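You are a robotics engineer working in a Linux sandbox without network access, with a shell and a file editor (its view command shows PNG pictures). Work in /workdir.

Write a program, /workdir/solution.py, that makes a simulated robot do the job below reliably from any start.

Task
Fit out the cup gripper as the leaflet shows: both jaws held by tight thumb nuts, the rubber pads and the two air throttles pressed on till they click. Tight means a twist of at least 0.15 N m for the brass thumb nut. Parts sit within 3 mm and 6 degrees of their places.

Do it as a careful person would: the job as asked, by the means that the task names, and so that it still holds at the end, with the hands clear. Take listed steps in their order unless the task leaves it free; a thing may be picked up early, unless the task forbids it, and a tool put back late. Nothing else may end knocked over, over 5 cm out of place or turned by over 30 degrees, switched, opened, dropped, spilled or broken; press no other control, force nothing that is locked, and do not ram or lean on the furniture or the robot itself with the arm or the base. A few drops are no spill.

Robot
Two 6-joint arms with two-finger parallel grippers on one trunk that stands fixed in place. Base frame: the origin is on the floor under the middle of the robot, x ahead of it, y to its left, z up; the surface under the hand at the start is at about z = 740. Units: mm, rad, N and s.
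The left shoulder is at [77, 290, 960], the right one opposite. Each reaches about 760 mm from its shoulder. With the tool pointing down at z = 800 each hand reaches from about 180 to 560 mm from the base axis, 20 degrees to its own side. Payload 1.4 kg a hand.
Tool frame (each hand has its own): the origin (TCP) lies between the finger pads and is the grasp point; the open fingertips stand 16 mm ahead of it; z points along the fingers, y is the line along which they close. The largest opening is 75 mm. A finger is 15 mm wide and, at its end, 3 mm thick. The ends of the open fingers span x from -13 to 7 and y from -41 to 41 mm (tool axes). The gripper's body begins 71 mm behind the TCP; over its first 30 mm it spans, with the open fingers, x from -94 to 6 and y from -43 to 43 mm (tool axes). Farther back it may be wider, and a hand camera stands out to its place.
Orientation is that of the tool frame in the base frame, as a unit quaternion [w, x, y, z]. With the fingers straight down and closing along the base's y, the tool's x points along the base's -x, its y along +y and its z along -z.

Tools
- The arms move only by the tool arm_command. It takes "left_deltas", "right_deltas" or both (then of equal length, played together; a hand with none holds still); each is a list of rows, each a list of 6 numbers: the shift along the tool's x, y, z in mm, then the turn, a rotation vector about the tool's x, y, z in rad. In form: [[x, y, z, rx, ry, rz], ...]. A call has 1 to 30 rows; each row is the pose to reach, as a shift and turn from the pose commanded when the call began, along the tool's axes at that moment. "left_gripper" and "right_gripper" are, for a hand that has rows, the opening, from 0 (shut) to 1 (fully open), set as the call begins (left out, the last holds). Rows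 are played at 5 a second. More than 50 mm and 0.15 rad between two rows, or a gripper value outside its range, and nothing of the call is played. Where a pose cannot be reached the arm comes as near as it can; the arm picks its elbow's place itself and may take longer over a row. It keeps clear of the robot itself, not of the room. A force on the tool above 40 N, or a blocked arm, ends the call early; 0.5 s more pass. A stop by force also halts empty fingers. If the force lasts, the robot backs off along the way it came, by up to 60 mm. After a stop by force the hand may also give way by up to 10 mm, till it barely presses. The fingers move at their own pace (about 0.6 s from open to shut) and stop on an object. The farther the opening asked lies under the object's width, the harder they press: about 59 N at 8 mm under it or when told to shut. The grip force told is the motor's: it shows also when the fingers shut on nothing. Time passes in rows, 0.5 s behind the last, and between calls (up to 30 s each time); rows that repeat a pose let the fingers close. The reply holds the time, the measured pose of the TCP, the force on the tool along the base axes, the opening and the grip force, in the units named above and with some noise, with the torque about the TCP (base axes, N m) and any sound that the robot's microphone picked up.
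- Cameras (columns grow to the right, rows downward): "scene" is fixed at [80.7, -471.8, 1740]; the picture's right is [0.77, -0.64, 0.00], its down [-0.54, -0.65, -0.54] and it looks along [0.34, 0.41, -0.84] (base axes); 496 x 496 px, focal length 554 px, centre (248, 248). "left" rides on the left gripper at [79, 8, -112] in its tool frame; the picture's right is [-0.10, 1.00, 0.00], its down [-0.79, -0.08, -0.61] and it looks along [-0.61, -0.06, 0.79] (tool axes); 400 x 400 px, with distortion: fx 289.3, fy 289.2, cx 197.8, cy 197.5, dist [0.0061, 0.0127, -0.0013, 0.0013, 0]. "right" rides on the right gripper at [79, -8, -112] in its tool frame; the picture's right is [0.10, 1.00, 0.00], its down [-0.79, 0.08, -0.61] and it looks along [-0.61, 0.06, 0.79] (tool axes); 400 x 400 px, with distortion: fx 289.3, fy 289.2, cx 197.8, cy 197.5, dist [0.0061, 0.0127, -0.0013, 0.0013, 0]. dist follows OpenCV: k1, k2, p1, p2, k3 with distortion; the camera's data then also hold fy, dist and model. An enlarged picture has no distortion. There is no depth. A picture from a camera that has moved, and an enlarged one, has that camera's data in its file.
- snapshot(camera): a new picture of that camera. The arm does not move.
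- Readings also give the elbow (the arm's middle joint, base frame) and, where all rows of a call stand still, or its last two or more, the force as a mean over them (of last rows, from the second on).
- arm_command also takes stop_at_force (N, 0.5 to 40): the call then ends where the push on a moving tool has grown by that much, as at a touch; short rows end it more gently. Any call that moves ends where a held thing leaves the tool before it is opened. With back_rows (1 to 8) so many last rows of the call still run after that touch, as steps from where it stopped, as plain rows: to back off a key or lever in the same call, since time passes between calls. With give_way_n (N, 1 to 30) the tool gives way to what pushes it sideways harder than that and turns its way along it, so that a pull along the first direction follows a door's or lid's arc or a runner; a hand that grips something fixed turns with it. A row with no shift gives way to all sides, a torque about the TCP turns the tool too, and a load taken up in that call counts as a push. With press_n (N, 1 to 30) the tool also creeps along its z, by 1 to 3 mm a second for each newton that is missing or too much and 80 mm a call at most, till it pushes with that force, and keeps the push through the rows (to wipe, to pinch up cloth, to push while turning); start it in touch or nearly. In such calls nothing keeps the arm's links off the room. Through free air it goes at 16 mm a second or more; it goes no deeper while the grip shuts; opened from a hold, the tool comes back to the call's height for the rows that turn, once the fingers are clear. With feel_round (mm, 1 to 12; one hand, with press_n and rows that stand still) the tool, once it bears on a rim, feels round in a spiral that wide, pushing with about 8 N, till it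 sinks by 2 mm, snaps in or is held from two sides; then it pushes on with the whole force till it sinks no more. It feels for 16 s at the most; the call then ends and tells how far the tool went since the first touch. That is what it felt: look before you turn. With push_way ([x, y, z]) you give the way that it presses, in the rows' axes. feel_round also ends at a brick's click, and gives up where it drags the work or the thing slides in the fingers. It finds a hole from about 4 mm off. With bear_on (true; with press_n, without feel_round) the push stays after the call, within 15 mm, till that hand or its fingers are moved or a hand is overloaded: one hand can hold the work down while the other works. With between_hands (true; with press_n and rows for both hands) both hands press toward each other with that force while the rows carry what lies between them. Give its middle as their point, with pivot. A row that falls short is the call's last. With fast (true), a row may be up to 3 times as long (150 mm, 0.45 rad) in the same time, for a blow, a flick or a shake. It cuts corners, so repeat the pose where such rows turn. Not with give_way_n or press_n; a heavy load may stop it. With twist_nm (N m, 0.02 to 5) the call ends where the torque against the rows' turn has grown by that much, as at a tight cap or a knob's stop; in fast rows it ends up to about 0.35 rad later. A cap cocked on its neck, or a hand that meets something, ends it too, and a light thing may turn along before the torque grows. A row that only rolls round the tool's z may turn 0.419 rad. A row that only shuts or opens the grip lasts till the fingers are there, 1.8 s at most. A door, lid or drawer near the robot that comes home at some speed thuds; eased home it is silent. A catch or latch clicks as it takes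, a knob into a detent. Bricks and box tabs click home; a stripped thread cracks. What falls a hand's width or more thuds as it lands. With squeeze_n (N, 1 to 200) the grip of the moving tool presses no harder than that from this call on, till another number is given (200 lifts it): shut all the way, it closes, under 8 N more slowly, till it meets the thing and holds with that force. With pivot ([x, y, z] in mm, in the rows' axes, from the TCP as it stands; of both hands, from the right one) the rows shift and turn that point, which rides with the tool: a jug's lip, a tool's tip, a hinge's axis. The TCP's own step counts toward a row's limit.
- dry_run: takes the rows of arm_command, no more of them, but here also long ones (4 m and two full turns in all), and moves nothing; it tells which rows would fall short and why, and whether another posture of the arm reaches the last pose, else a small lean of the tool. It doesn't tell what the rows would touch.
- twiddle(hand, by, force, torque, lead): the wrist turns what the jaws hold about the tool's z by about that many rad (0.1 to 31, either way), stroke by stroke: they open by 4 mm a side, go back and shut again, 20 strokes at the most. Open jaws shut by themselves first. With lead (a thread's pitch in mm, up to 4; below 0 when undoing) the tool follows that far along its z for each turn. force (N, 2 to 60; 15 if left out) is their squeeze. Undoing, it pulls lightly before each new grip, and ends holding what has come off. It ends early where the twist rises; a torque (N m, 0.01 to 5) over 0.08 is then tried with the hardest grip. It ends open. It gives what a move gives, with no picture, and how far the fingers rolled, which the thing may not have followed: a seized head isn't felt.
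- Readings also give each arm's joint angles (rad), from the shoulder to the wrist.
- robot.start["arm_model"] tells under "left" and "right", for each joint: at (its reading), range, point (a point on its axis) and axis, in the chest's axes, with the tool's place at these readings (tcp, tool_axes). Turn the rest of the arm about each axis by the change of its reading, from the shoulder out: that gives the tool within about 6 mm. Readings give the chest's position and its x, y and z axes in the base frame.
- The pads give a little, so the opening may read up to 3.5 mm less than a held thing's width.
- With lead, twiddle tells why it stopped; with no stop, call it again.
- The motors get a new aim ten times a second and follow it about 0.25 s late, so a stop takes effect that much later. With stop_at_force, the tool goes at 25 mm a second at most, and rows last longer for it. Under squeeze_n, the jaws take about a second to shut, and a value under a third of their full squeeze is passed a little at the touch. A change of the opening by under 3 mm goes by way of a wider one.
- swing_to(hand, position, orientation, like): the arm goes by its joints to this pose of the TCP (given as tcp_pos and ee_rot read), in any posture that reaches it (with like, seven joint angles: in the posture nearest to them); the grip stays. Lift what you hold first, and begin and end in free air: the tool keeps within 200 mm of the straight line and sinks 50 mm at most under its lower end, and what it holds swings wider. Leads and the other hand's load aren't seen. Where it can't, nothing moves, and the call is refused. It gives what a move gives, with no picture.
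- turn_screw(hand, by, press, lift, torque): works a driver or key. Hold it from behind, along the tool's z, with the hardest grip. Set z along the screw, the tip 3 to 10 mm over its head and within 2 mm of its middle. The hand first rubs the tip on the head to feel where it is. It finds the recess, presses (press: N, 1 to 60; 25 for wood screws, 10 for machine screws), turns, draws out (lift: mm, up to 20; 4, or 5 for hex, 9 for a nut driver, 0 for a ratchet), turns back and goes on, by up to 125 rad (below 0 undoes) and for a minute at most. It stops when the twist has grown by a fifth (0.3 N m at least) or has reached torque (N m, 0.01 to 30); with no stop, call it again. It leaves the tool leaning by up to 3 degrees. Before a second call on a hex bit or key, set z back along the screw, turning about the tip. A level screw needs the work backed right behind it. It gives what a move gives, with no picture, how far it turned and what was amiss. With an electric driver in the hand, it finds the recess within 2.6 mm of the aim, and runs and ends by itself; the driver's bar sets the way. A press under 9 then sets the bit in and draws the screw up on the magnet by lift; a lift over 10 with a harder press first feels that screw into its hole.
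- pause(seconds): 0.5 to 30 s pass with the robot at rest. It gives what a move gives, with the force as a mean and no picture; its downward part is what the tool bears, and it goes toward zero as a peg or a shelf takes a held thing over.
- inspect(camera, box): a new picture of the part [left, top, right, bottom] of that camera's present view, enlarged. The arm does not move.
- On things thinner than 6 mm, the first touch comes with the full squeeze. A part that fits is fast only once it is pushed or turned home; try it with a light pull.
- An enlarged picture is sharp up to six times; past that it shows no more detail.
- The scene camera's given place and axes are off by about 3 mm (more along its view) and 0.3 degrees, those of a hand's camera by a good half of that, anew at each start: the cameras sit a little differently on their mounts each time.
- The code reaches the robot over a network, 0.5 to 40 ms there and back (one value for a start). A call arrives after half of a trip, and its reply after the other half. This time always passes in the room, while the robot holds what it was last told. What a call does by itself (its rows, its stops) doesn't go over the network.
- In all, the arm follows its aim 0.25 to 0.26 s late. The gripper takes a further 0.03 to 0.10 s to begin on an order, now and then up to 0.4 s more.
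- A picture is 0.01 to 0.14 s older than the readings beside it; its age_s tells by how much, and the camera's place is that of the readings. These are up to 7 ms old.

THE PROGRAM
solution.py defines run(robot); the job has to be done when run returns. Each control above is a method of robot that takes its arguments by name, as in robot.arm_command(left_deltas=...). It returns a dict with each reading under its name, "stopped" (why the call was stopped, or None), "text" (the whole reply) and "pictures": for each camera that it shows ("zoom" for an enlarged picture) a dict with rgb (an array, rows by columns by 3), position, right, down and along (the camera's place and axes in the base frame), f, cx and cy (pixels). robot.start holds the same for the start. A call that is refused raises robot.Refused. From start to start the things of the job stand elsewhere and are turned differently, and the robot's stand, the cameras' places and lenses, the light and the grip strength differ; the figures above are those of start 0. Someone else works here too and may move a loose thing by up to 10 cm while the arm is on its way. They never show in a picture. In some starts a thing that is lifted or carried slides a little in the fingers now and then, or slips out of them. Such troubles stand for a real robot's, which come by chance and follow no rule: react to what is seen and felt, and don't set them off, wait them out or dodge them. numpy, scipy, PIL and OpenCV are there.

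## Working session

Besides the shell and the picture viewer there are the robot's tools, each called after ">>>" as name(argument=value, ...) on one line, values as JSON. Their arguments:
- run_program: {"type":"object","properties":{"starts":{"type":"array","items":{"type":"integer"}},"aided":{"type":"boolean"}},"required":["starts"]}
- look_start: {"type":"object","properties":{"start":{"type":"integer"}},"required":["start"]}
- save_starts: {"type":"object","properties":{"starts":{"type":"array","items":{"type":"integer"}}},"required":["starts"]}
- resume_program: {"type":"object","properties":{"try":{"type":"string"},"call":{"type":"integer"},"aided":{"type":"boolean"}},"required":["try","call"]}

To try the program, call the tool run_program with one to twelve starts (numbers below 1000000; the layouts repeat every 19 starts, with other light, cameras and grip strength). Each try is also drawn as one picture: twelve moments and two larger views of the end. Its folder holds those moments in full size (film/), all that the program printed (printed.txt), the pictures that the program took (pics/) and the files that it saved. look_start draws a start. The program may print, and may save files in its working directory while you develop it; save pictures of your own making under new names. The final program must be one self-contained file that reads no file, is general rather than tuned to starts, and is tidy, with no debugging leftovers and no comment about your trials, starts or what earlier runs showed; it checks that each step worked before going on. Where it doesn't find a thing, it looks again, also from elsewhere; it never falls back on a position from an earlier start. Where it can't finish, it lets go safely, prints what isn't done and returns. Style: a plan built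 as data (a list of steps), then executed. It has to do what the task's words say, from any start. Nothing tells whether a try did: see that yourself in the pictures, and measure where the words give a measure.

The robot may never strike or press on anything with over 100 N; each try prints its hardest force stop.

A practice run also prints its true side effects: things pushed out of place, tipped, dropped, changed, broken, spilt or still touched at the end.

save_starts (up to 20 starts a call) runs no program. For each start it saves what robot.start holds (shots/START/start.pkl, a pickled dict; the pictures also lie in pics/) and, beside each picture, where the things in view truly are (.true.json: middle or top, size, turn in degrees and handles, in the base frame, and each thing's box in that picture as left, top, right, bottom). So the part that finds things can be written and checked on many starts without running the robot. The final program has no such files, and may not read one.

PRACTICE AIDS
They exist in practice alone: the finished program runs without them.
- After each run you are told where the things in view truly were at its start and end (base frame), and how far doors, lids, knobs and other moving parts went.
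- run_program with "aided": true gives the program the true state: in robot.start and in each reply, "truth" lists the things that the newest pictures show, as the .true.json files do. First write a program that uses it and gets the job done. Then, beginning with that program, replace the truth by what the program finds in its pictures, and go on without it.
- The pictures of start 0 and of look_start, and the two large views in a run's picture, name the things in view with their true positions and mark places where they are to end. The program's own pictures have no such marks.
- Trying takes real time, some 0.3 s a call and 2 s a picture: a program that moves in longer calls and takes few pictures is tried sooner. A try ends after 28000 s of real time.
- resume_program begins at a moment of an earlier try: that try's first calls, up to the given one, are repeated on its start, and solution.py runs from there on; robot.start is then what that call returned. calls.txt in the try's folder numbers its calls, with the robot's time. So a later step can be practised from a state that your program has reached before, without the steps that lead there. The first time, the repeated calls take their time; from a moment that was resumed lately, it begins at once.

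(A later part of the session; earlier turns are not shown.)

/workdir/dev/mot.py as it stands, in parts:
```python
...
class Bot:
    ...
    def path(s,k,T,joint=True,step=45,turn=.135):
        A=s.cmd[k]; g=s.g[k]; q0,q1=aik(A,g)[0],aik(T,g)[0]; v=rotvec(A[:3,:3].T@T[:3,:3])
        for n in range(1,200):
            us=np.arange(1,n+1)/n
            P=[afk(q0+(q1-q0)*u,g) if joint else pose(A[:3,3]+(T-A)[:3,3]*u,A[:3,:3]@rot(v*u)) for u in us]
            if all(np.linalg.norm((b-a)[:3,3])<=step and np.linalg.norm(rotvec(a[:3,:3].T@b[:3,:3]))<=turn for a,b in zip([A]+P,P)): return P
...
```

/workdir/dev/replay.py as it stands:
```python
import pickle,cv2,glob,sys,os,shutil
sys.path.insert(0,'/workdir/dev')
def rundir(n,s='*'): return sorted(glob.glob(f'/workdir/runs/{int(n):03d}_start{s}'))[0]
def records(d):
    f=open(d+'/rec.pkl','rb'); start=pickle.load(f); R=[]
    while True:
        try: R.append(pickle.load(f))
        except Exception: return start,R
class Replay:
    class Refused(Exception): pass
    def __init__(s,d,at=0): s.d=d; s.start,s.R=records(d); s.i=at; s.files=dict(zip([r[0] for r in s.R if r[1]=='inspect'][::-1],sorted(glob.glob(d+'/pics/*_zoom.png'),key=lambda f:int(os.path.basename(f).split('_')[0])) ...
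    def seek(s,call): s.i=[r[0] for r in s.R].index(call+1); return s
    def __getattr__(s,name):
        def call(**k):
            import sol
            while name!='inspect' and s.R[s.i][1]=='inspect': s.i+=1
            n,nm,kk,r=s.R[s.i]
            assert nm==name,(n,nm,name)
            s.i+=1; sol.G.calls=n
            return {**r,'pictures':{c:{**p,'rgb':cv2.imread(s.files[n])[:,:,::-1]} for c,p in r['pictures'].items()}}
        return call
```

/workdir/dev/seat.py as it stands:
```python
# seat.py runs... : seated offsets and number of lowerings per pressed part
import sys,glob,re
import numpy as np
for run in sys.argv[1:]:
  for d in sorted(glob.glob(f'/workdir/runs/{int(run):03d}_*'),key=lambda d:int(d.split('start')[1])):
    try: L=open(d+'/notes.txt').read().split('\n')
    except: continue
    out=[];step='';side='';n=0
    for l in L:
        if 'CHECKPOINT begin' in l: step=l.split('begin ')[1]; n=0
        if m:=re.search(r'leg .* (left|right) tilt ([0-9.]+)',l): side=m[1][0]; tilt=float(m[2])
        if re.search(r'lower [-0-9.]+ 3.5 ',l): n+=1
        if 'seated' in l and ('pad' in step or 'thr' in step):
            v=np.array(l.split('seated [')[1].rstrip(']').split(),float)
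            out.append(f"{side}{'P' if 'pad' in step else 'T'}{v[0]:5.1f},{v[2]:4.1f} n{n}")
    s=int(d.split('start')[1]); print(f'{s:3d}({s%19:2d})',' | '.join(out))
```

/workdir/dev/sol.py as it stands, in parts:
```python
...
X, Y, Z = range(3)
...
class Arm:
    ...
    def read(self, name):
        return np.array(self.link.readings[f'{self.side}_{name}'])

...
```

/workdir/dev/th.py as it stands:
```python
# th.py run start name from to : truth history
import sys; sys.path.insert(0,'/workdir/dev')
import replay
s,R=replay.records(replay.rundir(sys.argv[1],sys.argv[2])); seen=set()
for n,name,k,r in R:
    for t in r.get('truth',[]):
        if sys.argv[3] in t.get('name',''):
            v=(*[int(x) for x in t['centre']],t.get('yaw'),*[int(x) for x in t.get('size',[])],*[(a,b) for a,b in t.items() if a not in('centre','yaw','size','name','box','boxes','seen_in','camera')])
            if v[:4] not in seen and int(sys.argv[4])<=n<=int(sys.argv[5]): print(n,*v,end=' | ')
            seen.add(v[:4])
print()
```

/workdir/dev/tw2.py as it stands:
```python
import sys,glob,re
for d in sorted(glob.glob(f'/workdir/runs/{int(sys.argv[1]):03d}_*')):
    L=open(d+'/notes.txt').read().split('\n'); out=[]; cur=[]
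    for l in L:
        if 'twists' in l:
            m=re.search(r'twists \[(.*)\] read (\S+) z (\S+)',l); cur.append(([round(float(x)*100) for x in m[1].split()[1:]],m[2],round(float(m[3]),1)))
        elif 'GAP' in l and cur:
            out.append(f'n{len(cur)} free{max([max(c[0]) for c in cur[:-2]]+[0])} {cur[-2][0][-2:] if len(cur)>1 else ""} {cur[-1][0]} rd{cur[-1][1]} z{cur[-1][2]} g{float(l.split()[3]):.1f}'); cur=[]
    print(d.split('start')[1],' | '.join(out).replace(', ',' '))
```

>>> run_program(starts=[123,132,133,136,155,139,142,144,151,174], aided=true)

```text
start 123: the program ran to its end; ended at 1006 s after 607 calls; force stops 0; side effects: none; picture: runs/037_start123/film.png
truly, at the start (base frame, mm): left gripper jaw middle [376.0, -93.0, 755.0], turned 167.0 degrees; right gripper jaw middle [495.0, 145.0, 755.0], turned 19.0 degrees; brass thumb nut middle [505.0, -126.0, 747.0], turned 154.0 degrees; brass thumb nut middle [501.0, -258.0, 747.0], turned 130.0 degrees; rubber grip pad middle [553.0, 325.0, 752.0], turned 124.0 degrees; rubber grip pad middle [413.0, 75.0, 752.0], turned -65.0 degrees; rubber grip pad middle [438.0, 248.0, 752.0], turned 120.0 degrees; rubber grip pad middle [701.0, 175.0, 752.0], turned -76.0 degrees; blue air throttle middle [424.0, -308.0, 757.0], turned -124.0 degrees; red air throttle middle [626.0, -211.0, 757.0], turned -173.0 degrees
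truly, at the end (base frame, mm): left gripper jaw middle [529.0, 9.0, 821.0], turned -90.0 degrees; right gripper jaw middle [528.0, -69.0, 821.0], turned -90.0 degrees; brass thumb nut middle [588.0, 3.0, 827.0], turned 93.0 degrees; brass thumb nut middle [588.0, -63.0, 827.0], turned 163.0 degrees; rubber grip pad middle [473.0, 9.0, 833.0], turned 109.0 degrees; rubber grip pad middle [524.0, -73.0, 833.0], turned -80.0 degrees; rubber grip pad middle [524.0, 13.0, 833.0], turned 105.0 degrees; rubber grip pad middle [473.0, -69.0, 833.0], turned -89.0 degrees; blue air throttle middle [640.0, 3.0, 820.0], turned -58.0 degrees; red air throttle middle [640.0, -63.0, 820.0], turned -153.0 degrees
The cup gripper is fitted out.

start 132: the program ran to its end; ended at 994 s after 607 calls; force stops 0; side effects: none; picture: runs/037_start132/film.png
truly, at the start (base frame, mm): left gripper jaw middle [447.0, -158.0, 755.0], turned 153.0 degrees; right gripper jaw middle [453.0, 125.0, 755.0], turned -55.0 degrees; brass thumb nut middle [358.0, -253.0, 747.0], turned 9.0 degrees; brass thumb nut middle [543.0, -300.0, 747.0], turned 91.0 degrees; rubber grip pad middle [427.0, 383.0, 752.0], turned 132.0 degrees; rubber grip pad middle [337.0, 251.0, 752.0], turned -169.0 degrees; rubber grip pad middle [622.0, 331.0, 752.0], turned 117.0 degrees; rubber grip pad middle [476.0, 271.0, 752.0], turned -85.0 degrees; blue air throttle middle [585.0, -324.0, 757.0], turned 4.0 degrees; red air throttle middle [525.0, -388.0, 757.0], turned 141.0 degrees
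truly, at the end (base frame, mm): left gripper jaw middle [529.0, 59.0, 821.0], turned -90.0 degrees; right gripper jaw middle [528.0, -19.0, 821.0], turned -90.0 degrees; brass thumb nut middle [588.0, -13.0, 827.0], turned 40.0 degrees; brass thumb nut middle [588.0, 53.0, 827.0], turned 114.0 degrees; rubber grip pad middle [474.0, 59.0, 833.0], turned 101.0 degrees; rubber grip pad middle [525.0, 63.0, 833.0], turned -158.0 degrees; rubber grip pad middle [473.0, -19.0, 833.0], turned 86.0 degrees; rubber grip pad middle [524.0, -23.0, 833.0], turned -115.0 degrees; blue air throttle middle [640.0, 53.0, 820.0], turned 46.0 degrees; red air throttle middle [640.0, -13.0, 820.0], turned 179.0 degrees
The cup gripper is fitted out.

start 133: the program ran to its end; ended at 957 s after 591 calls; force stops 0; side effects: none; picture: runs/037_start133/film.png
truly, at the start (base frame, mm): left gripper jaw middle [423.0, -113.0, 755.0], turned -101.0 degrees; right gripper jaw middle [410.0, 144.0, 755.0], turned 75.0 degrees; brass thumb nut middle [451.0, -280.0, 747.0], turned 2.0 degrees; brass thumb nut middle [475.0, -397.0, 747.0], turned 121.0 degrees; rubber grip pad middle [374.0, 396.0, 752.0], turned -85.0 degrees; rubber grip pad middle [436.0, 208.0, 752.0], turned -123.0 degrees; rubber grip pad middle [483.0, 233.0, 752.0], turned -88.0 degrees; rubber grip pad middle [589.0, 288.0, 752.0], turned 114.0 degrees; blue air throttle middle [556.0, -444.0, 757.0], turned -81.0 degrees; red air throttle middle [629.0, -151.0, 757.0], turned -8.0 degrees
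truly, at the end (base frame, mm): left gripper jaw middle [529.0, 59.0, 821.0], turned -90.0 degrees; right gripper jaw middle [528.0, -19.0, 821.0], turned -90.0 degrees; brass thumb nut middle [588.0, 53.0, 827.0], turned 68.0 degrees; brass thumb nut middle [588.0, -13.0, 827.0], turned 167.0 degrees; rubber grip pad middle [474.0, 60.0, 833.0], turned -118.0 degrees; rubber grip pad middle [524.0, -23.0, 833.0], turned -145.0 degrees; rubber grip pad middle [473.0, -19.0, 833.0], turned -101.0 degrees; rubber grip pad middle [525.0, 63.0, 833.0], turned 90.0 degrees; blue air throttle middle [640.0, 53.0, 820.0], turned 0.0 degrees; red air throttle middle [640.0, -13.0, 820.0], turned 4.0 degrees
The cup gripper is fitted out.

start 136: the program ran to its end; ended at 1073 s after 656 calls; force stops 0; side effects: none; picture: runs/037_start136/film.png
truly, at the start (base frame, mm): left gripper jaw middle [513.0, -176.0, 755.0], turned 85.0 degrees; right gripper jaw middle [619.0, 181.0, 755.0], turned 117.0 degrees; brass thumb nut middle [533.0, -298.0, 747.0], turned 63.0 degrees; brass thumb nut middle [449.0, -249.0, 747.0], turned 172.0 degrees; rubber grip pad middle [375.0, 396.0, 752.0], turned 160.0 degrees; rubber grip pad middle [430.0, 326.0, 752.0], turned 67.0 degrees; rubber grip pad middle [566.0, 367.0, 752.0], turned 28.0 degrees; rubber grip pad middle [690.0, 311.0, 752.0], turned 67.0 degrees; blue air throttle middle [485.0, -374.0, 757.0], turned 99.0 degrees; red air throttle middle [765.0, -229.0, 757.0], turned 17.0 degrees
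truly, at the end (base frame, mm): left gripper jaw middle [579.0, 59.0, 821.0], turned -90.0 degrees; right gripper jaw middle [578.0, -18.0, 821.0], turned -90.0 degrees; brass thumb nut middle [638.0, -13.0, 827.0], turned 106.0 degrees; brass thumb nut middle [638.0, 53.0, 827.0], turned -146.0 degrees; rubber grip pad middle [523.0, 60.0, 833.0], turned 139.0 degrees; rubber grip pad middle [574.0, 63.0, 833.0], turned 47.0 degrees; rubber grip pad middle [523.0, -18.0, 833.0], turned 0.0 degrees; rubber grip pad middle [574.0, -22.0, 833.0], turned 30.0 degrees; blue air throttle middle [690.0, 53.0, 820.0], turned 146.0 degrees; red air throttle middle [690.0, -13.0, 820.0], turned 40.0 degrees
The cup gripper is fitted out.

start 155: the program ran to its end; ended at 1181 s after 695 calls; force stops 1, the hardest at 40 N; side effects: none; picture: runs/037_start155/film.png
truly, at the start (base frame, mm): left gripper jaw middle [513.0, -176.0, 755.0], turned 85.0 degrees; right gripper jaw middle [619.0, 181.0, 755.0], turned 117.0 degrees; brass thumb nut middle [533.0, -298.0, 747.0], turned 63.0 degrees; brass thumb nut middle [449.0, -249.0, 747.0], turned 172.0 degrees; rubber grip pad middle [375.0, 396.0, 752.0], turned 160.0 degrees; rubber grip pad middle [430.0, 326.0, 752.0], turned 67.0 degrees; rubber grip pad middle [566.0, 367.0, 752.0], turned 28.0 degrees; rubber grip pad middle [690.0, 311.0, 752.0], turned 67.0 degrees; blue air throttle middle [485.0, -374.0, 757.0], turned 99.0 degrees; red air throttle middle [765.0, -229.0, 757.0], turned 17.0 degrees
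truly, at the end (base frame, mm): left gripper jaw middle [578.0, 59.0, 821.0], turned -90.0 degrees; right gripper jaw middle [578.0, -19.0, 821.0], turned -90.0 degrees; brass thumb nut middle [638.0, -13.0, 827.0], turned 105.0 degrees; brass thumb nut middle [638.0, 53.0, 827.0], turned -174.0 degrees; rubber grip pad middle [523.0, 59.0, 833.0], turned 138.0 degrees; rubber grip pad middle [574.0, 63.0, 833.0], turned 31.0 degrees; rubber grip pad middle [523.0, -19.0, 833.0], turned -1.0 degrees; rubber grip pad middle [574.0, -23.0, 833.0], turned 48.0 degrees; blue air throttle middle [690.0, 53.0, 820.0], turned 155.0 degrees; red air throttle middle [690.0, -13.0, 820.0], turned 49.0 degrees
Setback: stopped in row 7 (left hand): the force on the tool passed its limit at 40 N (the readings are from after the stop); the commanded pose is now the measured one
The cup gripper is fitted out.

start 139: the program ran to its end; ended at 1015 s after 624 calls; force stops 0; side effects: none; picture: runs/037_start139/film.png
truly, at the start (base frame, mm): left gripper jaw middle [393.0, -169.0, 755.0], turned -177.0 degrees; right gripper jaw middle [575.0, 172.0, 755.0], turned -153.0 degrees; brass thumb nut middle [534.0, -200.0, 747.0], turned -85.0 degrees; brass thumb nut middle [493.0, -324.0, 747.0], turned -125.0 degrees; rubber grip pad middle [477.0, 240.0, 752.0], turned -131.0 degrees; rubber grip pad middle [504.0, 330.0, 752.0], turned 22.0 degrees; rubber grip pad middle [453.0, 314.0, 752.0], turned -119.0 degrees; rubber grip pad middle [576.0, 272.0, 752.0], turned 97.0 degrees; blue air throttle middle [682.0, -360.0, 757.0], turned -76.0 degrees; red air throttle middle [687.0, -194.0, 757.0], turned -144.0 degrees
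truly, at the end (base frame, mm): left gripper jaw middle [528.0, 59.0, 821.0], turned -90.0 degrees; right gripper jaw middle [528.0, -18.0, 821.0], turned -90.0 degrees; brass thumb nut middle [588.0, 53.0, 827.0], turned -17.0 degrees; brass thumb nut middle [588.0, -13.0, 827.0], turned -87.0 degrees; rubber grip pad middle [524.0, -22.0, 833.0], turned -156.0 degrees; rubber grip pad middle [473.0, 59.0, 833.0], turned 3.0 degrees; rubber grip pad middle [524.0, 63.0, 833.0], turned -163.0 degrees; rubber grip pad middle [473.0, -19.0, 833.0], turned 73.0 degrees; blue air throttle middle [640.0, 53.0, 820.0], turned -26.0 degrees; red air throttle middle [640.0, -13.0, 820.0], turned -127.0 degrees
The cup gripper is fitted out.

start 142: the program ran to its end; ended at 976 s after 593 calls; force stops 0; side effects: none; picture: runs/037_start142/film.png
truly, at the start (base frame, mm): left gripper jaw middle [376.0, -93.0, 755.0], turned 167.0 degrees; right gripper jaw middle [495.0, 145.0, 755.0], turned 19.0 degrees; brass thumb nut middle [505.0, -126.0, 747.0], turned 154.0 degrees; brass thumb nut middle [501.0, -258.0, 747.0], turned 130.0 degrees; rubber grip pad middle [553.0, 325.0, 752.0], turned 124.0 degrees; rubber grip pad middle [413.0, 75.0, 752.0], turned -65.0 degrees; rubber grip pad middle [438.0, 248.0, 752.0], turned 120.0 degrees; rubber grip pad middle [701.0, 175.0, 752.0], turned -76.0 degrees; blue air throttle middle [424.0, -308.0, 757.0], turned -124.0 degrees; red air throttle middle [626.0, -211.0, 757.0], turned -173.0 degrees
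truly, at the end (base frame, mm): left gripper jaw middle [528.0, 9.0, 821.0], turned -90.0 degrees; right gripper jaw middle [529.0, -69.0, 821.0], turned -90.0 degrees; brass thumb nut middle [588.0, 3.0, 827.0], turned 85.0 degrees; brass thumb nut middle [588.0, -63.0, 827.0], turned 170.0 degrees; rubber grip pad middle [473.0, 9.0, 833.0], turned 110.0 degrees; rubber grip pad middle [524.0, -73.0, 833.0], turned -74.0 degrees; rubber grip pad middle [524.0, 13.0, 833.0], turned 108.0 degrees; rubber grip pad middle [473.0, -69.0, 833.0], turned -111.0 degrees; blue air throttle middle [640.0, 3.0, 820.0], turned -56.0 degrees; red air throttle middle [640.0, -63.0, 820.0], turned -154.0 degrees
The cup gripper is fitted out.

start 144: the program ran to its end; ended at 874 s after 555 calls; force stops 0; side effects: none; picture: runs/037_start144/film.png
truly, at the start (base frame, mm): left gripper jaw middle [388.0, -186.0, 755.0], turned -100.0 degrees; right gripper jaw middle [338.0, 22.0, 755.0], turned 58.0 degrees; brass thumb nut middle [335.0, -281.0, 747.0], turned 2.0 degrees; brass thumb nut middle [406.0, -295.0, 747.0], turned 146.0 degrees; rubber grip pad middle [411.0, 308.0, 752.0], turned -9.0 degrees; rubber grip pad middle [473.0, 263.0, 752.0], turned 125.0 degrees; rubber grip pad middle [516.0, 350.0, 752.0], turned 140.0 degrees; rubber grip pad middle [483.0, 183.0, 752.0], turned 173.0 degrees; blue air throttle middle [543.0, -363.0, 757.0], turned 174.0 degrees; red air throttle middle [647.0, -253.0, 757.0], turned -123.0 degrees
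truly, at the end (base frame, mm): left gripper jaw middle [529.0, 9.0, 821.0], turned -90.0 degrees; right gripper jaw middle [529.0, -69.0, 821.0], turned -90.0 degrees; brass thumb nut middle [588.0, -63.0, 827.0], turned -46.0 degrees; rubber grip pad middle [524.0, 13.0, 833.0], turned -37.0 degrees; rubber grip pad middle [473.0, -69.0, 833.0], turned 95.0 degrees; rubber grip pad middle [474.0, 10.0, 833.0], turned 113.0 degrees; rubber grip pad middle [524.0, -73.0, 833.0], turned 153.0 degrees; red air throttle middle [640.0, -63.0, 820.0], turned -94.0 degrees
The cup gripper is fitted out.

start 151: the program ran to its end; ended at 1033 s after 650 calls; force stops 1, the hardest at 40 N; side effects: none; picture: runs/037_start151/film.png
truly, at the start (base frame, mm): left gripper jaw middle [447.0, -158.0, 755.0], turned 153.0 degrees; right gripper jaw middle [453.0, 125.0, 755.0], turned -55.0 degrees; brass thumb nut middle [358.0, -253.0, 747.0], turned 9.0 degrees; brass thumb nut middle [543.0, -300.0, 747.0], turned 91.0 degrees; rubber grip pad middle [427.0, 383.0, 752.0], turned 132.0 degrees; rubber grip pad middle [337.0, 251.0, 752.0], turned -169.0 degrees; rubber grip pad middle [622.0, 331.0, 752.0], turned 117.0 degrees; rubber grip pad middle [476.0, 271.0, 752.0], turned -85.0 degrees; blue air throttle middle [585.0, -324.0, 757.0], turned 4.0 degrees; red air throttle middle [525.0, -388.0, 757.0], turned 141.0 degrees
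truly, at the end (base frame, mm): left gripper jaw middle [528.0, 59.0, 821.0], turned -90.0 degrees; right gripper jaw middle [529.0, -19.0, 821.0], turned -90.0 degrees; brass thumb nut middle [588.0, -13.0, 827.0], turned 96.0 degrees; brass thumb nut middle [588.0, 53.0, 827.0], turned 120.0 degrees; rubber grip pad middle [473.0, 59.0, 833.0], turned 102.0 degrees; rubber grip pad middle [524.0, 62.0, 833.0], turned -158.0 degrees; rubber grip pad middle [474.0, -20.0, 833.0], turned 84.0 degrees; rubber grip pad middle [524.0, -23.0, 833.0], turned -104.0 degrees; blue air throttle middle [640.0, 53.0, 820.0], turned 52.0 degrees; red air throttle middle [640.0, -13.0, 820.0], turned 164.0 degrees
Setback: stopped in row 8 (right hand): the force on the tool passed its limit at 40 N (the readings are from after the stop); the commanded pose is now the measured one
The cup gripper is fitted out.

start 174: the program ran to its end; ended at 1048 s after 628 calls; force stops 0; side effects: none; picture: runs/037_start174/film.png
truly, at the start (base frame, mm): left gripper jaw middle [513.0, -176.0, 755.0], turned 85.0 degrees; right gripper jaw middle [619.0, 181.0, 755.0], turned 117.0 degrees; brass thumb nut middle [533.0, -298.0, 747.0], turned 63.0 degrees; brass thumb nut middle [449.0, -249.0, 747.0], turned 172.0 degrees; rubber grip pad middle [375.0, 396.0, 752.0], turned 160.0 degrees; rubber grip pad middle [430.0, 326.0, 752.0], turned 67.0 degrees; rubber grip pad middle [566.0, 367.0, 752.0], turned 28.0 degrees; rubber grip pad middle [690.0, 311.0, 752.0], turned 67.0 degrees; blue air throttle middle [485.0, -374.0, 757.0], turned 99.0 degrees; red air throttle middle [765.0, -229.0, 757.0], turned 17.0 degrees
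truly, at the end (base frame, mm): left gripper jaw middle [579.0, 59.0, 821.0], turned -90.0 degrees; right gripper jaw middle [578.0, -19.0, 821.0], turned -90.0 degrees; brass thumb nut middle [638.0, -13.0, 827.0], turned 94.0 degrees; brass thumb nut middle [638.0, 53.0, 827.0], turned -144.0 degrees; rubber grip pad middle [524.0, 59.0, 833.0], turned 141.0 degrees; rubber grip pad middle [574.0, 63.0, 833.0], turned 42.0 degrees; rubber grip pad middle [523.0, -19.0, 833.0], turned 0.0 degrees; rubber grip pad middle [574.0, -22.0, 833.0], turned 42.0 degrees; blue air throttle middle [690.0, 53.0, 820.0], turned 149.0 degrees; red air throttle middle [690.0, -13.0, 820.0], turned 34.0 degrees
The cup gripper is fitted out.
```

```bash
cd /workdir; python3 dev/seat.py 37; for s in 155 151; do echo == $s; grep -B8 -A8 SETBACK runs/037_start$s/notes.txt | grep -v -E "bearings|held|trouble" | sed -E 's/stopped in row ([0-9]+).*measured one/row \1/' | cut -c1-260; done; python3 dev/th.py 37 144 'blue air' 500 560;  python3 dev/tw2.py 37 | cut -c1-200
```

```text
123( 9) rP -0.2,-0.1 n1 | lP  1.1,-0.5 n1 | lP  0.3,-0.0 n1 | lP  0.5,-0.1 n1 | lT -0.3, 0.2 n1 | rT -0.0, 0.1 n1
132(18) lP -0.1,-0.2 n1 | lP  0.2,-0.3 n1 | lP  0.3, 0.2 n1 | lP  0.5, 0.1 n1 | lT -0.2, 0.3 n1 | rT -0.4, 0.3 n1
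133( 0) lP  0.2,-0.5 n1 | lP  0.2,-0.5 n1 | lP  0.1, 0.2 n1 | lP  0.5,-0.3 n1 | lT -0.1, 0.1 n1 | rT -0.1, 0.1 n1
136( 3) lP  0.8,-0.4 n1 | lP -0.0, 0.1 n1 | lP -0.2, 0.4 n1 | lP -0.6, 0.5 n1 | lT -0.4, 0.3 n1 | rT -0.2, 0.1 n1
139( 6) lP -0.2,-0.0 n1 | lP -0.3, 0.4 n1 | lP -0.8, 0.5 n1 | lP -0.9, 0.8 n1 | lT -0.3, 0.2 n1 | rT -0.2, 0.1 n1
142( 9) rP -0.5, 0.3 n1 | lP  0.4, 0.0 n1 | lP -0.2, 0.0 n1 | lP -0.1, 0.0 n1 | lT -0.7, 0.4 n1 | rT -0.0,-0.0 n1
144(11) lP  0.8,-0.5 n1 | lP  0.3,-0.4 n1 | lP -0.3, 0.0 n1 | lP -0.5, 0.1 n1 | rT  0.0, 0.1 n1 | rT  0.1, 0.0 n1
151(18) lP  0.1,-0.3 n1 | lP  0.3,-0.4 n1 | lP -0.5, 0.3 n1 | lP -0.1,-0.1 n1 | lT -0.4, 0.4 n1 | rT -0.2, 0.2 n1
155( 3) lP  1.0,-0.6 n1 | lP  0.2,-0.2 n2 | lP -0.5, 0.3 n1 | lP -0.6, 0.4 n1 | lT  0.1, 0.1 n1 | rT  0.2,-0.0 n1
174( 3) lP  0.7,-0.3 n1 | lP  0.1,-0.1 n1 | lP -0.4, 0.2 n1 | lP -0.5, 0.3 n1 | lT -0.3, 0.1 n1 | rT  0.1,-0.0 n1
== 155
[145 217s] pick 1 miss [-0.26 -1.14  3.36] part [ 441.01 -260.65  748.14   -0.02   -0.     -0.85]
[147 219s] pick 2 miss [-0.85  0.19 -0.18] part [ 440.57 -260.62  748.07   -0.02   -0.     -0.86]
[148 220s] gripped 20.8 50.4
[153 226s] sight [ 0.77 -2.   20.97  6.68 12.17 -8.74] F [-0.6 -0.3 -0.2]
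[154 228s] SETBACK row 7 [('carry_out', 1733), ('screw_on', 1632), ('start_nut', 1559), ('bring', 1441), ('line_up', 1400), ('move', 841), ('play', 835), ('call', 679)]
[155 230s] pull [-3.19  1.85 18.65] [-0.6  0.  -0.6]
[161 241s] set down [ 383.8  -154.14  744.47   -0.01   -0.02   -1.04] [ 0.9 -0.3  1.4]
[167 248s] CHECKPOINT begin left thumb nut
[170 251s] on seat None
[175 259s] search 0.114 -> 0.816
[176 259s] leg thumb nut [ 8.29 14.4 ] 8.294 left tilt 0.788 at [ 0.    0.   12.69] 21.4 from [ 378.78 -146.54  740.14] -0.892 0.018 to [635.33  43.15 819.7 ] 0.158 0.0 True
== 151
[155 192s] sight [-1.71  0.37 21.6  -0.95  7.16 -8.12] F [-5.4 -1.6  0.6]
[158 195s] sight [-1.65 -0.62 13.52  2.47  6.48  1.08] F [-0.3  0.1 -0.4]
[159 197s] SETBACK row 8 [('carry_out', 1733), ('screw_on', 1632), ('start_nut', 1559), ('bring', 1443), ('slip_on', 1408), ('lower', 1387), ('play', 835), ('call', 679)]
[162 200s] pull [-2.11 -2.88 15.97] [ 0.6  0.1 -1. ]
[168 210s] set down [381.54 153.56 743.29   0.01  -0.02   1.05] [ 0.7 -0.4  1.1]
[172 215s] CHECKPOINT begin left thumb nut
[178 225s] on seat None
[181 227s] leg thumb nut [5.5 8.7] 5.501 left tilt 0.6 at [ 0.    0.   12.53] 21.4 from [382.19 154.34 740.91] 0.179 0.01 to [582.41  54.27 819.7 ] 0.35 0.0 True
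[183 231s] pick 0 miss [ -1.92  -1.05 -25.65] part [382.32 152.34 739.61   0.01  -0.     0.17]
508 543 -362 758 174.0 18 18 35 ('tilt', 0) ('foot_top_z', [740.0, 775.0]) | 509 540 -362 776 174.0 18 18 35 ('tilt', 1) ('foot_top_z', [759.0, 794.0]) | 511 641 2 849 -132.0 18 18 35 ('tilt', 0) ('foot_top_z', [831.0, 866.0]) | 514 639 4 836 -132.0 18 18 35 ('tilt', 1) ('foot_top_z', [819.0, 854.0]) | 517 640 3 820 -132.0 18 18 35 ('tilt', 0) ('foot_top_z', [802.0, 837.0]) | 518 640 3 820 -133.0 18 18 35 ('tilt', 0) ('foot_top_z', [802.0, 837.0]) | 
123 n6 free16 [16 14] [18 15 29 32 38 44] rd0.54 z-0.6 g0.1 | n7 free19 [28 35] [38 37 33 47] rd0.42 z1.6 g0.1
132 n7 free17 [8 14] [18 13 19 32 42 45] rd0.34 z2.5 g0.2 | n6 free17 [22 24] [30 46] rd0.31 z1.6 g0.2
133 n7 free15 [26 24] [39 46] rd0.51 z-0.2 g0.2 | n6 free16 [14 17] [22 31 32 42] rd0.43 z1.5 g0.0
136 n6 free23 [12 10] [19 27 30 37 43] rd0.31 z-2.3 g0.2 | n10 free19 [18 16] [29 27 39 42] rd0.44 z0.8 g0.0
139 n7 free22 [37 28] [29 49] rd0.49 z-0.2 g0.3 | n7 free20 [28 41] [42] rd0.31 z-0.1 g0.2
142 n7 free19 [21 28] [37 47] rd0.41 z-0.7 g0.1 | n7 free17 [30 35] [36 26 43] rd0.57 z2.2 g0.1
144 n6 free16 [15 11] [19 27 26 32 39 45] rd0.42 z-0.0 g0.1 | n7 free15 [40 26] [33 39 54] rd0.56 z1.9 g0.0
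151 n7 free15 [31 31] [35 29 46] rd0.36 z-0.5 g0.2 | n7 free16 [18 20] [25 33 40 47] rd0.5 z-0.2 g0.1
155 n2 free0 [37 33] [40 35 28 49] rd0.35 z-0.9 g0.4 | n11 free18 [22 26] [28 35 43] rd0.49 z0.4 g-0.1
174 n6 free19 [14 5] [27 26 36 39 44] rd0.53 z-1.2 g0.3 | n9 free17 [18 27] [26 30 40 42 46] rd0.66 z1.5 g-0.1
```

```bash
cd /workdir && cat dev/tw2.py; grep -E "GAP|twists|CHECKPOINT (near|begin right thumb)|stroke" runs/037_start155/notes.txt | cut -c1-150 | head -40; python3 dev/th.py 37 155 'nut' 150 330 | tr '|' '\n' | awk '{print $1,$2,$3,$4,$5,$10,$12,$13}' | awk '$4>800' | tr '\n' '|'
```

```text
import sys,glob,re
for d in sorted(glob.glob(f'/workdir/runs/{int(sys.argv[1]):03d}_*')):
    L=open(d+'/notes.txt').read().split('\n'); out=[]; cur=[]
    for l in L:
        if 'twists' in l:
            m=re.search(r'twists \[(.*)\] read (\S+) z (\S+)',l); cur.append(([round(float(x)*100) for x in m[1].split()[1:]],m[2],round(float(m[3]),1)))
        elif 'GAP' in l and cur:
            out.append(f'n{len(cur)} free{max([max(c[0]) for c in cur[:-2]]+[0])} {cur[-2][0][-2:] if len(cur)>1 else ""} {cur[-1][0]} rd{cur[-1][1]} z{cur[-1][2]} g{float(l.split()[3]):.1f}'); cur=[]
    print(d.split('start')[1],' | '.join(out).replace(', ',' '))
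[199 294s] stroke left 0.915 0.349 -1.222
[206 301s] GAP 6.185 jaw [  0.24  -0.26 -13.82  -0.17   2.33   3.29]
[231 382s] GAP 3.597 jaw [  0.21  -0.28 -13.72  -0.44   2.66   4.74]
[256 463s] GAP 1.003 jaw [ -0.03  -0.19 -13.64   0.13   3.98   3.31]
[265 486s] GAP 0.378 jaw [  0.11  -0.21 -13.75  -1.2    1.95   4.26]
[265 486s] CHECKPOINT near
[272 492s] twists [0.   0.21 0.22 0.26 0.26 0.37 0.33] read 0.28 z 0.574
[279 501s] twists [0.   0.4  0.35 0.28 0.49] read 0.35 z -0.902
[284 506s] GAP 0.369 jaw [  0.22  -0.34 -13.74  -0.98   2.87   5.28]
[285 508s] CHECKPOINT begin right thumb nut
[314 553s] stroke right 0.915 1.222 -0.175
[321 560s] GAP 5.909 jaw [  0.22   0.25 -13.95   0.48   0.56  -3.36]
[348 644s] GAP 3.336 jaw [  0.3    0.24 -14.03   0.89   0.02  -1.5 ]
[375 727s] GAP 0.97 jaw [  0.45   0.34 -14.09   1.82  -1.    -2.36]
[375 727s] CHECKPOINT near
[382 734s] twists [0.   0.05 0.1  0.07 0.13 0.11 0.14] read 0.01 z 2.345
[391 744s] twists [0.   0.06 0.1  0.1  0.09 0.14 0.15] read 0.01 z -0.439
[400 754s] twists [0.   0.11 0.12 0.09 0.13 0.13 0.08] read 0.06 z -1.482
[409 764s] twists [0.   0.1  0.06 0.12 0.07 0.17 0.15] read 0.08 z 0.357
[418 775s] twists [0.   0.09 0.08 0.16 0.13 0.18 0.17] read 0.08 z 0.229
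[427 785s] twists [0.   0.06 0.1  0.12 0.15 0.14 0.13] read 0.07 z -0.609
[436 796s] twists [0.   0.08 0.07 0.11 0.13 0.16 0.08] read 0.09 z 0.084
[445 806s] twists [0.   0.09 0.11 0.09 0.1  0.1  0.11] read 0.04 z 2.309
[454 816s] twists [0.   0.05 0.06 0.09 0.17 0.11 0.15] read 0.11 z -1.749
[463 826s] twists [0.   0.16 0.16 0.2  0.15 0.22 0.26] read 0.2 z -0.426
[469 835s] twists [0.   0.28 0.35 0.43] read 0.49 z 0.366
[474 840s] GAP -0.053 jaw [  0.11   0.19 -14.04   0.63  -0.22  -1.96]
151 639 52 847 -120.0 0) [840.0, 854.0])|154 640 52 836 -121.0 2) [829.0, 844.0])|155 637 54 854 -121.0 1) [847.0, 861.0])|156 633 56 881 -121.0 1) [874.0, 888.0])|157 627 60 875 -121.0 2) [867.0, 882.0])|158 628 59 879 -121.0 2) [872.0, 886.0])|185 638 49 848 -140.0 0) [841.0, 855.0])|188 637 55 838 -139.0 1) [830.0, 845.0])|191 638 53 833 -141.0 0) [826.0, 840.0])|195 638 53 833 160.0 0) [826.0, 840.0])|196 638 53 833 159.0 0) [826.0, 840.0])|207 638 53 833 116.0 0) [826.0, 840.0])|209 638 53 832 24.0 0) [825.0, 839.0])|211 638 53 832 -65.0 0) [825.0, 839.0])|213 638 53 832 -157.0 0) [825.0, 839.0])|215 638 53 832 115.0 0) [825.0, 839.0])|217 638 53 831 23.0 0) [824.0, 838.0])|219 638 53 831 -65.0 0) [824.0, 838.0])|221 638 53 831 -156.0 0) [824.0, 838.0])|223 638 53 831 115.0 0) [824.0, 838.0])|225 638 53 830 23.0 0) [823.0, 837.0])|227 638 53 830 -65.0 0) [823.0, 837.0])|232 638 53 830 -110.0 0) [823.0, 837.0])|234 638 53 830 163.0 0) [823.0, 837.0])|236 638 53 830 74.0 0) [823.0, 837.0])|238 638 53 829 -15.0 0) [822.0, 836.0])|240 638 53 829 -104.0 0) [822.0, 836.0])|242 638 53 829 166.0 0) [822.0, 836.0])|244 638 53 829 76.0 0) [822.0, 836.0])|246 638 53 828 -15.0 0) [821.0, 835.0])|248 638 53 828 -103.0 0) [821.0, 835.0])|250 638 53 828 166.0 0) [821.0, 835.0])|252 638 53 828 78.0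 0) [821.0, 835.0])|257 638 53 827 33.0 0) [820.0, 834.0])|259 638 53 827 -53.0 0) [820.0, 834.0])|261 638 53 827 -137.0 0) [820.0, 834.0])|267 638 53 827 -143.0 0) [820.0, 834.0])|268 638 53 827 -150.0 0) [820.0, 834.0])|269 638 53 827 -157.0 0) [820.0, 834.0])|270 638 53 827 -164.0 0) [820.0, 834.0])|271 638 53 827 -170.0 0) [820.0, 834.0])|272 638 53 827 -172.0 0) [820.0, 834.0])|278 638 53 827 -173.0 0) [820.0, 834.0])|279 638 53 827 -174.0 0) [820.0, 834.0])|297 637 -17 843 137.0 1) [836.0, 851.0])|298 637 -17 844 137.0 1) [836.0, 851.0])|300 636 -14 838 137.0 1) [831.0, 845.0])|303 635 -14 837 137.0 1) [830.0, 844.0])|306 638 -13 833 138.0 0) [826.0, 840.0])|310 638 -13 833 69.0 0) [826.0, 840.0])|322 638 -13 833 30.0 0) [826.0, 840.0])|324 638 -13 832 -49.0 0) [825.0, 839.0])|326 638 -13 832 -129.0 0) [825.0, 839.0])|328 638 -13 832 153.0 0) [825.0, 839.0])|329 638 -13 832 152.0 0) [825.0, 839.0])|330 638 -13 832 79.0 0) [825.0, 839.0])|
```

```bash
cd /workdir && grep step runs/028_start43/notes.txt | sed -E 's/\[[0-9]+ [0-9]+s\] step //' | python3 -c "
import sys,re
for i,l in enumerate(sys.stdin):
    g=re.findall(r'\[([^\]]*)\]',l); y=g[0].split(',')[-1]; print(f'{y.strip()}:{g[1].split()[2]}/{float(g[3].split()[5]):.0f}',end='\n' if i%10==9 else ' ')
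"; python3 dev/th.py 34 60 'nut' 0 60 | tr '|' '\n' | awk '{print $1,$3,$5}' | tr '\n' '|'; python3 - <<'EOF'
import sys; sys.path.insert(0,'/workdir/dev')
import replay, numpy as np
for run,st,a,b,side in ((37,155,266,280,'left'),):
  s,R=replay.records(replay.rundir(run,st))
  for n,name,k,r in R:
    if a<=n<=b and name!='inspect': print(n,r[side+'_torque'],r[side+'_force'],r[side+'_width'],r[side+'_grasp_force'],[t['yaw'] for t in r['truth'] if 'nut' in t['name'] and t['centre'][2]>800])
EOF
```

```text
-174.0:0.07/11 -178.0:0.1/12 178.0:0.06/14 174.0:0.09/11 170.0:0.03/7 166.0:-0.01/12 162.0:0.02/6 158.0:0.09/12 154.0:0.02/11 150.0:0.1/13
147.0:0.09/15 143.0:0.04/10 139.0:-0.01/9 135.0:0.09/10 131.0:-0.01/4 127.0:0.01/14 123.0:-0.02/10 119.0:0.02/5 115.0:0.01/9 111.0:0.01/7
108.0:0.04/15 104.0:0.11/11 100.0:0.1/14 97.0:0.04/15 92.0:0.02/6 88.0:0.04/9 85.0:0.01/12 81.0:0.1/9 77.0:0.11/15 73.0:0.01/15
70.0:0.15/11 66.0:-0.06/10 63.0:0.12/12 58.0:0.07/15 55.0:0.12/19 51.0:0.34/24 48.0:0.14/32 44.0:0.25/32 43.0:0.3/31 43.0:0.27/37
42.0:0.24/30 41.0:0.29/40 37.0:0.34/49 34.0:0.43/50 30.0:0.44/53 28.0:0.71/65 25.0:0.87/63 22.0:0.66/65 19.0:0.66/73 19.0:0.87/73
19.0:0.54/55 19.0:0.58/61 19.0:0.5/56 18.0:0.43/51 18.0:0.39/41 18.0:0.3/36 18.0:0.39/35 18.0:0.64/48 18.0:0.64/61 18.0:0.62/66
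17.0:0.59/58 17.0:0.5/62 17.0:0.53/67 17.0:0.67/50 17.0:0.41/44 16.0:0.31/42 16.0:0.23/33 16.0:0.32/40 16.0:0.59/59 16.0:0.68/71
16.0:0.58/59 16.0:0.65/72 15.0:0.59/63 15.0:0.55/55 15.0:0.45/45 15.0:0.52/43 15.0:0.39/35 15.0:0.28/32 15.0:0.56/52 15.0:0.91/69
14.0:0.45/56 14.0:0.69/69 14.0:0.81/67 14.0:0.55/61 14.0:0.64/58 13.0:0.39/46 13.0:0.28/42 13.0:0.21/31 13.0:0.33/43 13.0:0.67/65
1 -13 37.0|1 53 -161.0|33 -13 38.0|  |266 [0.02, -0.01, 0.01] [0.2, 0.1, 0.2] 20.7 49.7 [-137.0]
267 [-0.1, 0.01, 0.13] [-1.8, 0.0, -0.2] 20.7 49.4 [-143.0]
268 [-0.11, -0.22, 0.25] [-4.1, 1.0, 0.9] 20.7 49.7 [-150.0]
269 [-0.04, -0.11, 0.13] [-3.9, 1.0, 0.3] 20.7 50.1 [-157.0]
270 [0.05, -0.14, 0.22] [-5.7, 1.0, -0.2] 20.7 50.3 [-164.0]
271 [-0.01, 0.12, 0.32] [-2.0, 0.5, -0.9] 20.7 49.9 [-170.0]
272 [-0.02, 0.13, 0.28] [1.3, -2.3, -0.3] 20.7 50.4 [-172.0]
273 [0.03, -0.01, 0.07] [-2.3, 0.2, -0.8] 30.9 0.2 [-172.0]
274 [0.01, 0.02, 0.01] [-2.3, 0.8, 0.0] 30.9 0.0 [-172.0]
275 [-0.06, 0.03, 0.03] [0.1, -1.0, 0.2] 20.5 49.6 [-172.0]
276 [-0.01, 0.13, 0.34] [2.6, -2.7, 0.3] 20.5 50.1 [-172.0]
277 [0.18, 0.12, 0.21] [4.7, -1.6, 0.1] 20.4 50.2 [-172.0]
278 [-0.05, 0.2, 0.29] [5.8, -2.3, 0.2] 20.1 49.7 [-173.0]
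279 [0.0, 0.21, 0.35] [1.4, -2.2, -0.2] 19.8 50.0 [-174.0]
280 [-0.02, -0.01, 0.08] [-2.2, 0.3, 0.1] 30.2 0.0 [-174.0]
```

```bash
cd /workdir && cat > dev/phase.py <<'EOF'
# total turn of each nut from its engagement, and the wind-up along the last degrees
import sys,glob,re; sys.path.insert(0,'/workdir/dev')
import replay, numpy as np
for run in sys.argv[1:]:
  for d in sorted(glob.glob(f'/workdir/runs/{int(run):03d}_*')):
    s,R=replay.records(d); H={}
    for n,name,k,r in R:
        for t in r.get('truth',[]):
            if 'nut' in t['name'] and 826<t['centre'][2]<834 and t['centre'][0] in(588,638): H.setdefault(round(t['centre'][1]/10),{})[n]=t['yaw']
    tw=[(int(m[1]),[float(x)*100 for x in m[2].split()[1:]]) for m in re.finditer(r'\[(\d+) \d+s\] twists \[(.*?)\]',open(d+'/notes.txt').read())]
    W={n-len(w)+1+i:x for n,w in tw for i,x in enumerate(w)}; out=[]
    for h in H.values():
        if len(h)<20: continue
        N=np.array(list(h)); Y=np.degrees(np.unwrap(np.radians(list(h.values())))); T=Y[0]-Y
        pts=[(T[i]-T[-1],W[n]) for i,n in enumerate(N) if n in W]
        out.append(f'{T[-1]:.0f} '+' '.join(f'{a:.0f}:{w:.0f}' for a,w in pts if a>-32))
    print(d.split('start')[1],' | '.join(out))
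EOF
python3 dev/phase.py 36 37 | cut -c1-220
```

```text
123 2191 -31:11 -25:15 -18:22 -12:28 -9:31 -6:38 0:43 0:14 0:21 0:19 0:13 0:7 0:14 0:10 0:12 0:15 0:14 0:16 0:14 0:9 0:12 0:15 0:16 0:10 0:10 0:10 0:11 0:13 0:7 0:13 0:14 0:10 0:14 0:6 0:17 0:9 0:9 0:13 0:15 0:22 0:24 0:
125 2192 -29:14 -22:7 -16:21 -10:31 -9:29 -6:37 0:45 0:6 0:13 0:11 0:11 0:11 0:10 0:8 0:9 0:11 0:-1 0:2 0:7 0:11 0:9 0:11 0:5 0:9 0:11 0:9 0:10 0:9 0:8 0:8 0:10 0:9 0:8 0:10 0:8 0:14 0:7 0:15 0:22 0:28 0:38 0:39 0:29 0:3
132 2189 -26:17 -19:21 -13:30 -6:39 0:44 0:9 0:12 0:7 0:7 0:5 0:10 0:12 0:5 0:5 0:10 0:10 0:16 0:12 0:5 0:9 0:12 0:7 0:13 0:3 0:16 0:13 0:6 0:9 0:5 0:9 0:10 0:10 0:14 0:14 0:23 0:25 0:32 0:44 | 2191 -25:14 -19:23 -13:25 
133 2192 -30:13 -23:13 -16:16 -10:21 -5:30 -1:38 -1:27 0:43 0:13 0:19 0:8 0:16 0:14 0:11 0:8 0:9 0:12 0:0 0:3 0:1 0:8 0:12 0:13 0:6 0:6 0:12 0:6 0:12 0:11 0:7 0:14 0:8 0:7 0:8 0:8 0:16 0:6 0:7 0:16 0:17 0:19 0:19 0:32 0:
134 2117 -24:14 -17:18 -15:25 -11:37 -5:42 0:50 0:11 0:7 0:8 0:13 0:17 0:15 0:8 0:10 0:12 0:12 0:16 0:9 0:7 0:9 0:14 0:10 0:6 0:15 0:8 0:12 0:9 0:10 0:9 0:12 0:9 0:6 0:10 0:8 0:10 0:12 0:15 0:17 0:21 0:27 0:31 0:32 0:35 
135 2189 -28:23 -22:23 -15:23 -12:28 -6:30 -6:35 0:45 0:8 0:10 0:10 0:11 0:17 0:20 0:9 0:9 0:19 0:9 0:11 0:13 0:13 0:11 0:8 0:13 0:9 0:12 0:14 0:13 0:25 0:25 0:25 0:25 0:33 0:42 | 2191 -27:13 -20:25 -15:25 -12:25 -6:25 -
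136 2198 -29:6 -23:21 -17:24 -12:36 -6:40 -1:45 0:7 0:8 0:9 0:17 0:15 0:14 0:10 0:9 0:7 0:13 0:16 0:6 0:7 0:8 0:10 0:12 0:9 0:15 0:14 0:10 0:13 0:14 0:12 0:14 0:8 0:11 0:10 0:12 0:16 0:16 0:9 0:9 0:15 0:9 0:16 0:17 0:7 0
137 2188 -26:9 -19:8 -13:26 -7:32 0:42 0:9 0:11 0:8 0:10 0:6 0:13 0:6 0:11 0:11 0:12 0:10 0:15 0:9 0:12 0:13 0:21 0:18 0:29 0:33 0:42 | 2191 -27:13 -20:21 -13:18 -7:29 -6:33 0:42
138 2199 -30:18 -23:25 -16:33 -10:41 -6:40 -6:31 -6:28 -5:41 0:55 0:9 0:9 0:7 0:8 0:9 0:10 0:9 0:6 0:11 0:9 0:16 0:14 0:7 0:9 0:16 0:8 0:14 0:10 0:3 0:6 0:16 0:12 0:10 0:14 0:13 0:10 0:13 0:13 0:24 0:21 0:30 0:38 0:45 | 
123 2190 -29:18 -21:15 -15:29 -9:32 -6:38 0:44 0:12 0:15 0:9 0:14 0:14 0:11 0:7 0:13 0:17 0:16 0:11 0:17 0:9 0:13 0:13 0:9 0:11 0:19 0:13 0:15 0:13 0:14 0:9 0:5 0:7 0:16 0:14 0:13 0:11 0:17 0:14 0:16 0:23 0:28 0:28 0:35 
132 2192 -31:18 -24:13 -17:19 -11:32 -5:42 0:45 0:13 0:1 0:5 0:11 0:9 0:7 0:7 0:6 0:12 0:15 0:8 0:8 0:10 0:10 0:7 0:11 0:7 0:9 0:7 0:10 0:6 0:10 0:17 0:17 0:5 0:12 0:7 0:19 0:22 0:24 0:30 0:46 | 2109 -26:19 -19:22 -12:24
133 2195 -31:9 -24:16 -18:26 -11:24 -7:39 0:46 0:5 0:16 0:11 0:11 0:14 0:9 0:6 0:9 0:9 0:9 0:7 0:12 0:7 0:10 0:8 0:11 0:9 0:11 0:12 0:8 0:6 0:10 0:10 0:9 0:7 0:13 0:4 0:11 0:14 0:17 0:22 0:31 0:32 0:42 | 2189 -30:11 -24:
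136 2194 -28:10 -22:19 -16:27 -11:30 -5:37 0:43 0:5 0:15 0:7 0:6 0:14 0:16 0:8 0:11 0:18 0:15 0:8 0:15 0:7 0:10 0:12 0:12 0:19 0:18 0:8 0:5 0:13 0:16 0:10 0:11 0:8 0:11 0:9 0:11 0:18 0:17 0:7 0:8 0:5 0:8 0:9 0:13 0:13 0:
139 2192 -27:15 -20:23 -14:26 -7:31 -3:37 -2:28 -2:29 0:49 0:12 0:12 0:5 0:14 0:13 0:12 0:11 0:11 0:18 0:19 0:18 0:18 0:4 0:13 0:9 0:18 0:13 0:16 0:13 0:4 0:20 0:8 0:5 0:10 0:14 0:12 0:15 0:16 0:15 0:17 0:19 0:21 0:31 0:
142 2194 -27:16 -20:18 -13:21 -7:28 -7:37 -1:47 0:10 0:7 0:9 0:8 0:10 0:10 0:5 0:10 0:6 0:11 0:13 0:11 0:17 0:12 0:17 0:13 0:14 0:14 0:16 0:16 0:11 0:11 0:9 0:8 0:8 0:11 0:8 0:11 0:16 0:8 0:16 0:23 0:19 0:22 0:30 0:35 0:
144 2194 -26:19 -20:27 -14:26 -12:32 -6:39 0:45 0:9 0:8 0:4 0:8 0:7 0:8 0:10 0:9 0:11 0:13 0:9 0:5 0:10 0:6 0:13 0:11 0:15 0:7 0:8 0:8 0:11 0:7 0:10 0:5 0:5 0:11 0:3 0:4 0:13 0:10 0:19 0:21 0:29 0:34 0:40 0:26 0:33 0:39 
151 2188 -31:18 -24:18 -17:19 -11:28 -4:31 -2:31 -1:35 -1:29 0:46 0:11 0:9 0:11 0:8 0:9 0:8 0:9 0:11 0:1 0:14 0:14 0:16 0:8 0:10 0:6 0:10 0:10 0:9 0:5 0:12 0:9 0:14 0:10 0:5 0:10 0:12 0:8 0:3 0:12 0:13 0:12 0:9 0:15 0:14
155 2193 -31:21 -24:22 -17:26 -10:26 -4:37 -2:33 -2:40 -2:35 -1:28 0:49 0:5 0:10 0:7 0:13 0:11 0:14 0:6 0:10 0:10 0:9 0:14 0:15 0:11 0:12 0:9 0:13 0:13 0:8 0:10 0:6 0:12 0:7 0:17 0:15 0:9 0:8 0:16 0:13 0:18 0:17 0:6 0:10
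174 2199 -27:5 -22:27 -17:26 -11:36 -5:39 0:44 0:9 0:10 0:11 0:8 0:9 0:10 0:6 0:11 0:10 0:9 0:6 0:17 0:11 0:3 0:2 0:11 0:10 0:14 0:6 0:10 0:5 0:10 0:6 0:14 0:10 0:11 0:17 0:6 0:11 0:9 0:6 0:9 0:3 0:12 0:9 0:11 0:5 0:13 0
```

```bash
cd /workdir && cat build.sh && ./build.sh final && grep -nE "note\(|DBG|checkpoint|obs\(|sketch|open\(|pickle|truth" solution.py; awk 'length>120' solution.py | wc -l; wc -l solution.py; python3 -c "import ast;ast.parse(open('solution.py').read())"; python3 -m pyflakes solution.py 2>&1 | head
```

```text
#!/bin/bash
# build.sh [final | experiment.py]
cd /workdir
if [ "$1" = final ]; then cat src/?_*.py | grep -v '#DBG$' > solution.py; else cat src/?_*.py dev/hooks.py $1 > solution.py; fi
cat src/?_*.py dev/hooks.py > dev/sol.py
python3 -c "import solution" && wc -l solution.py; rm -rf __pycache__
1713 solution.py
0
1713 solution.py
python3.13: No module named pyflakes
```

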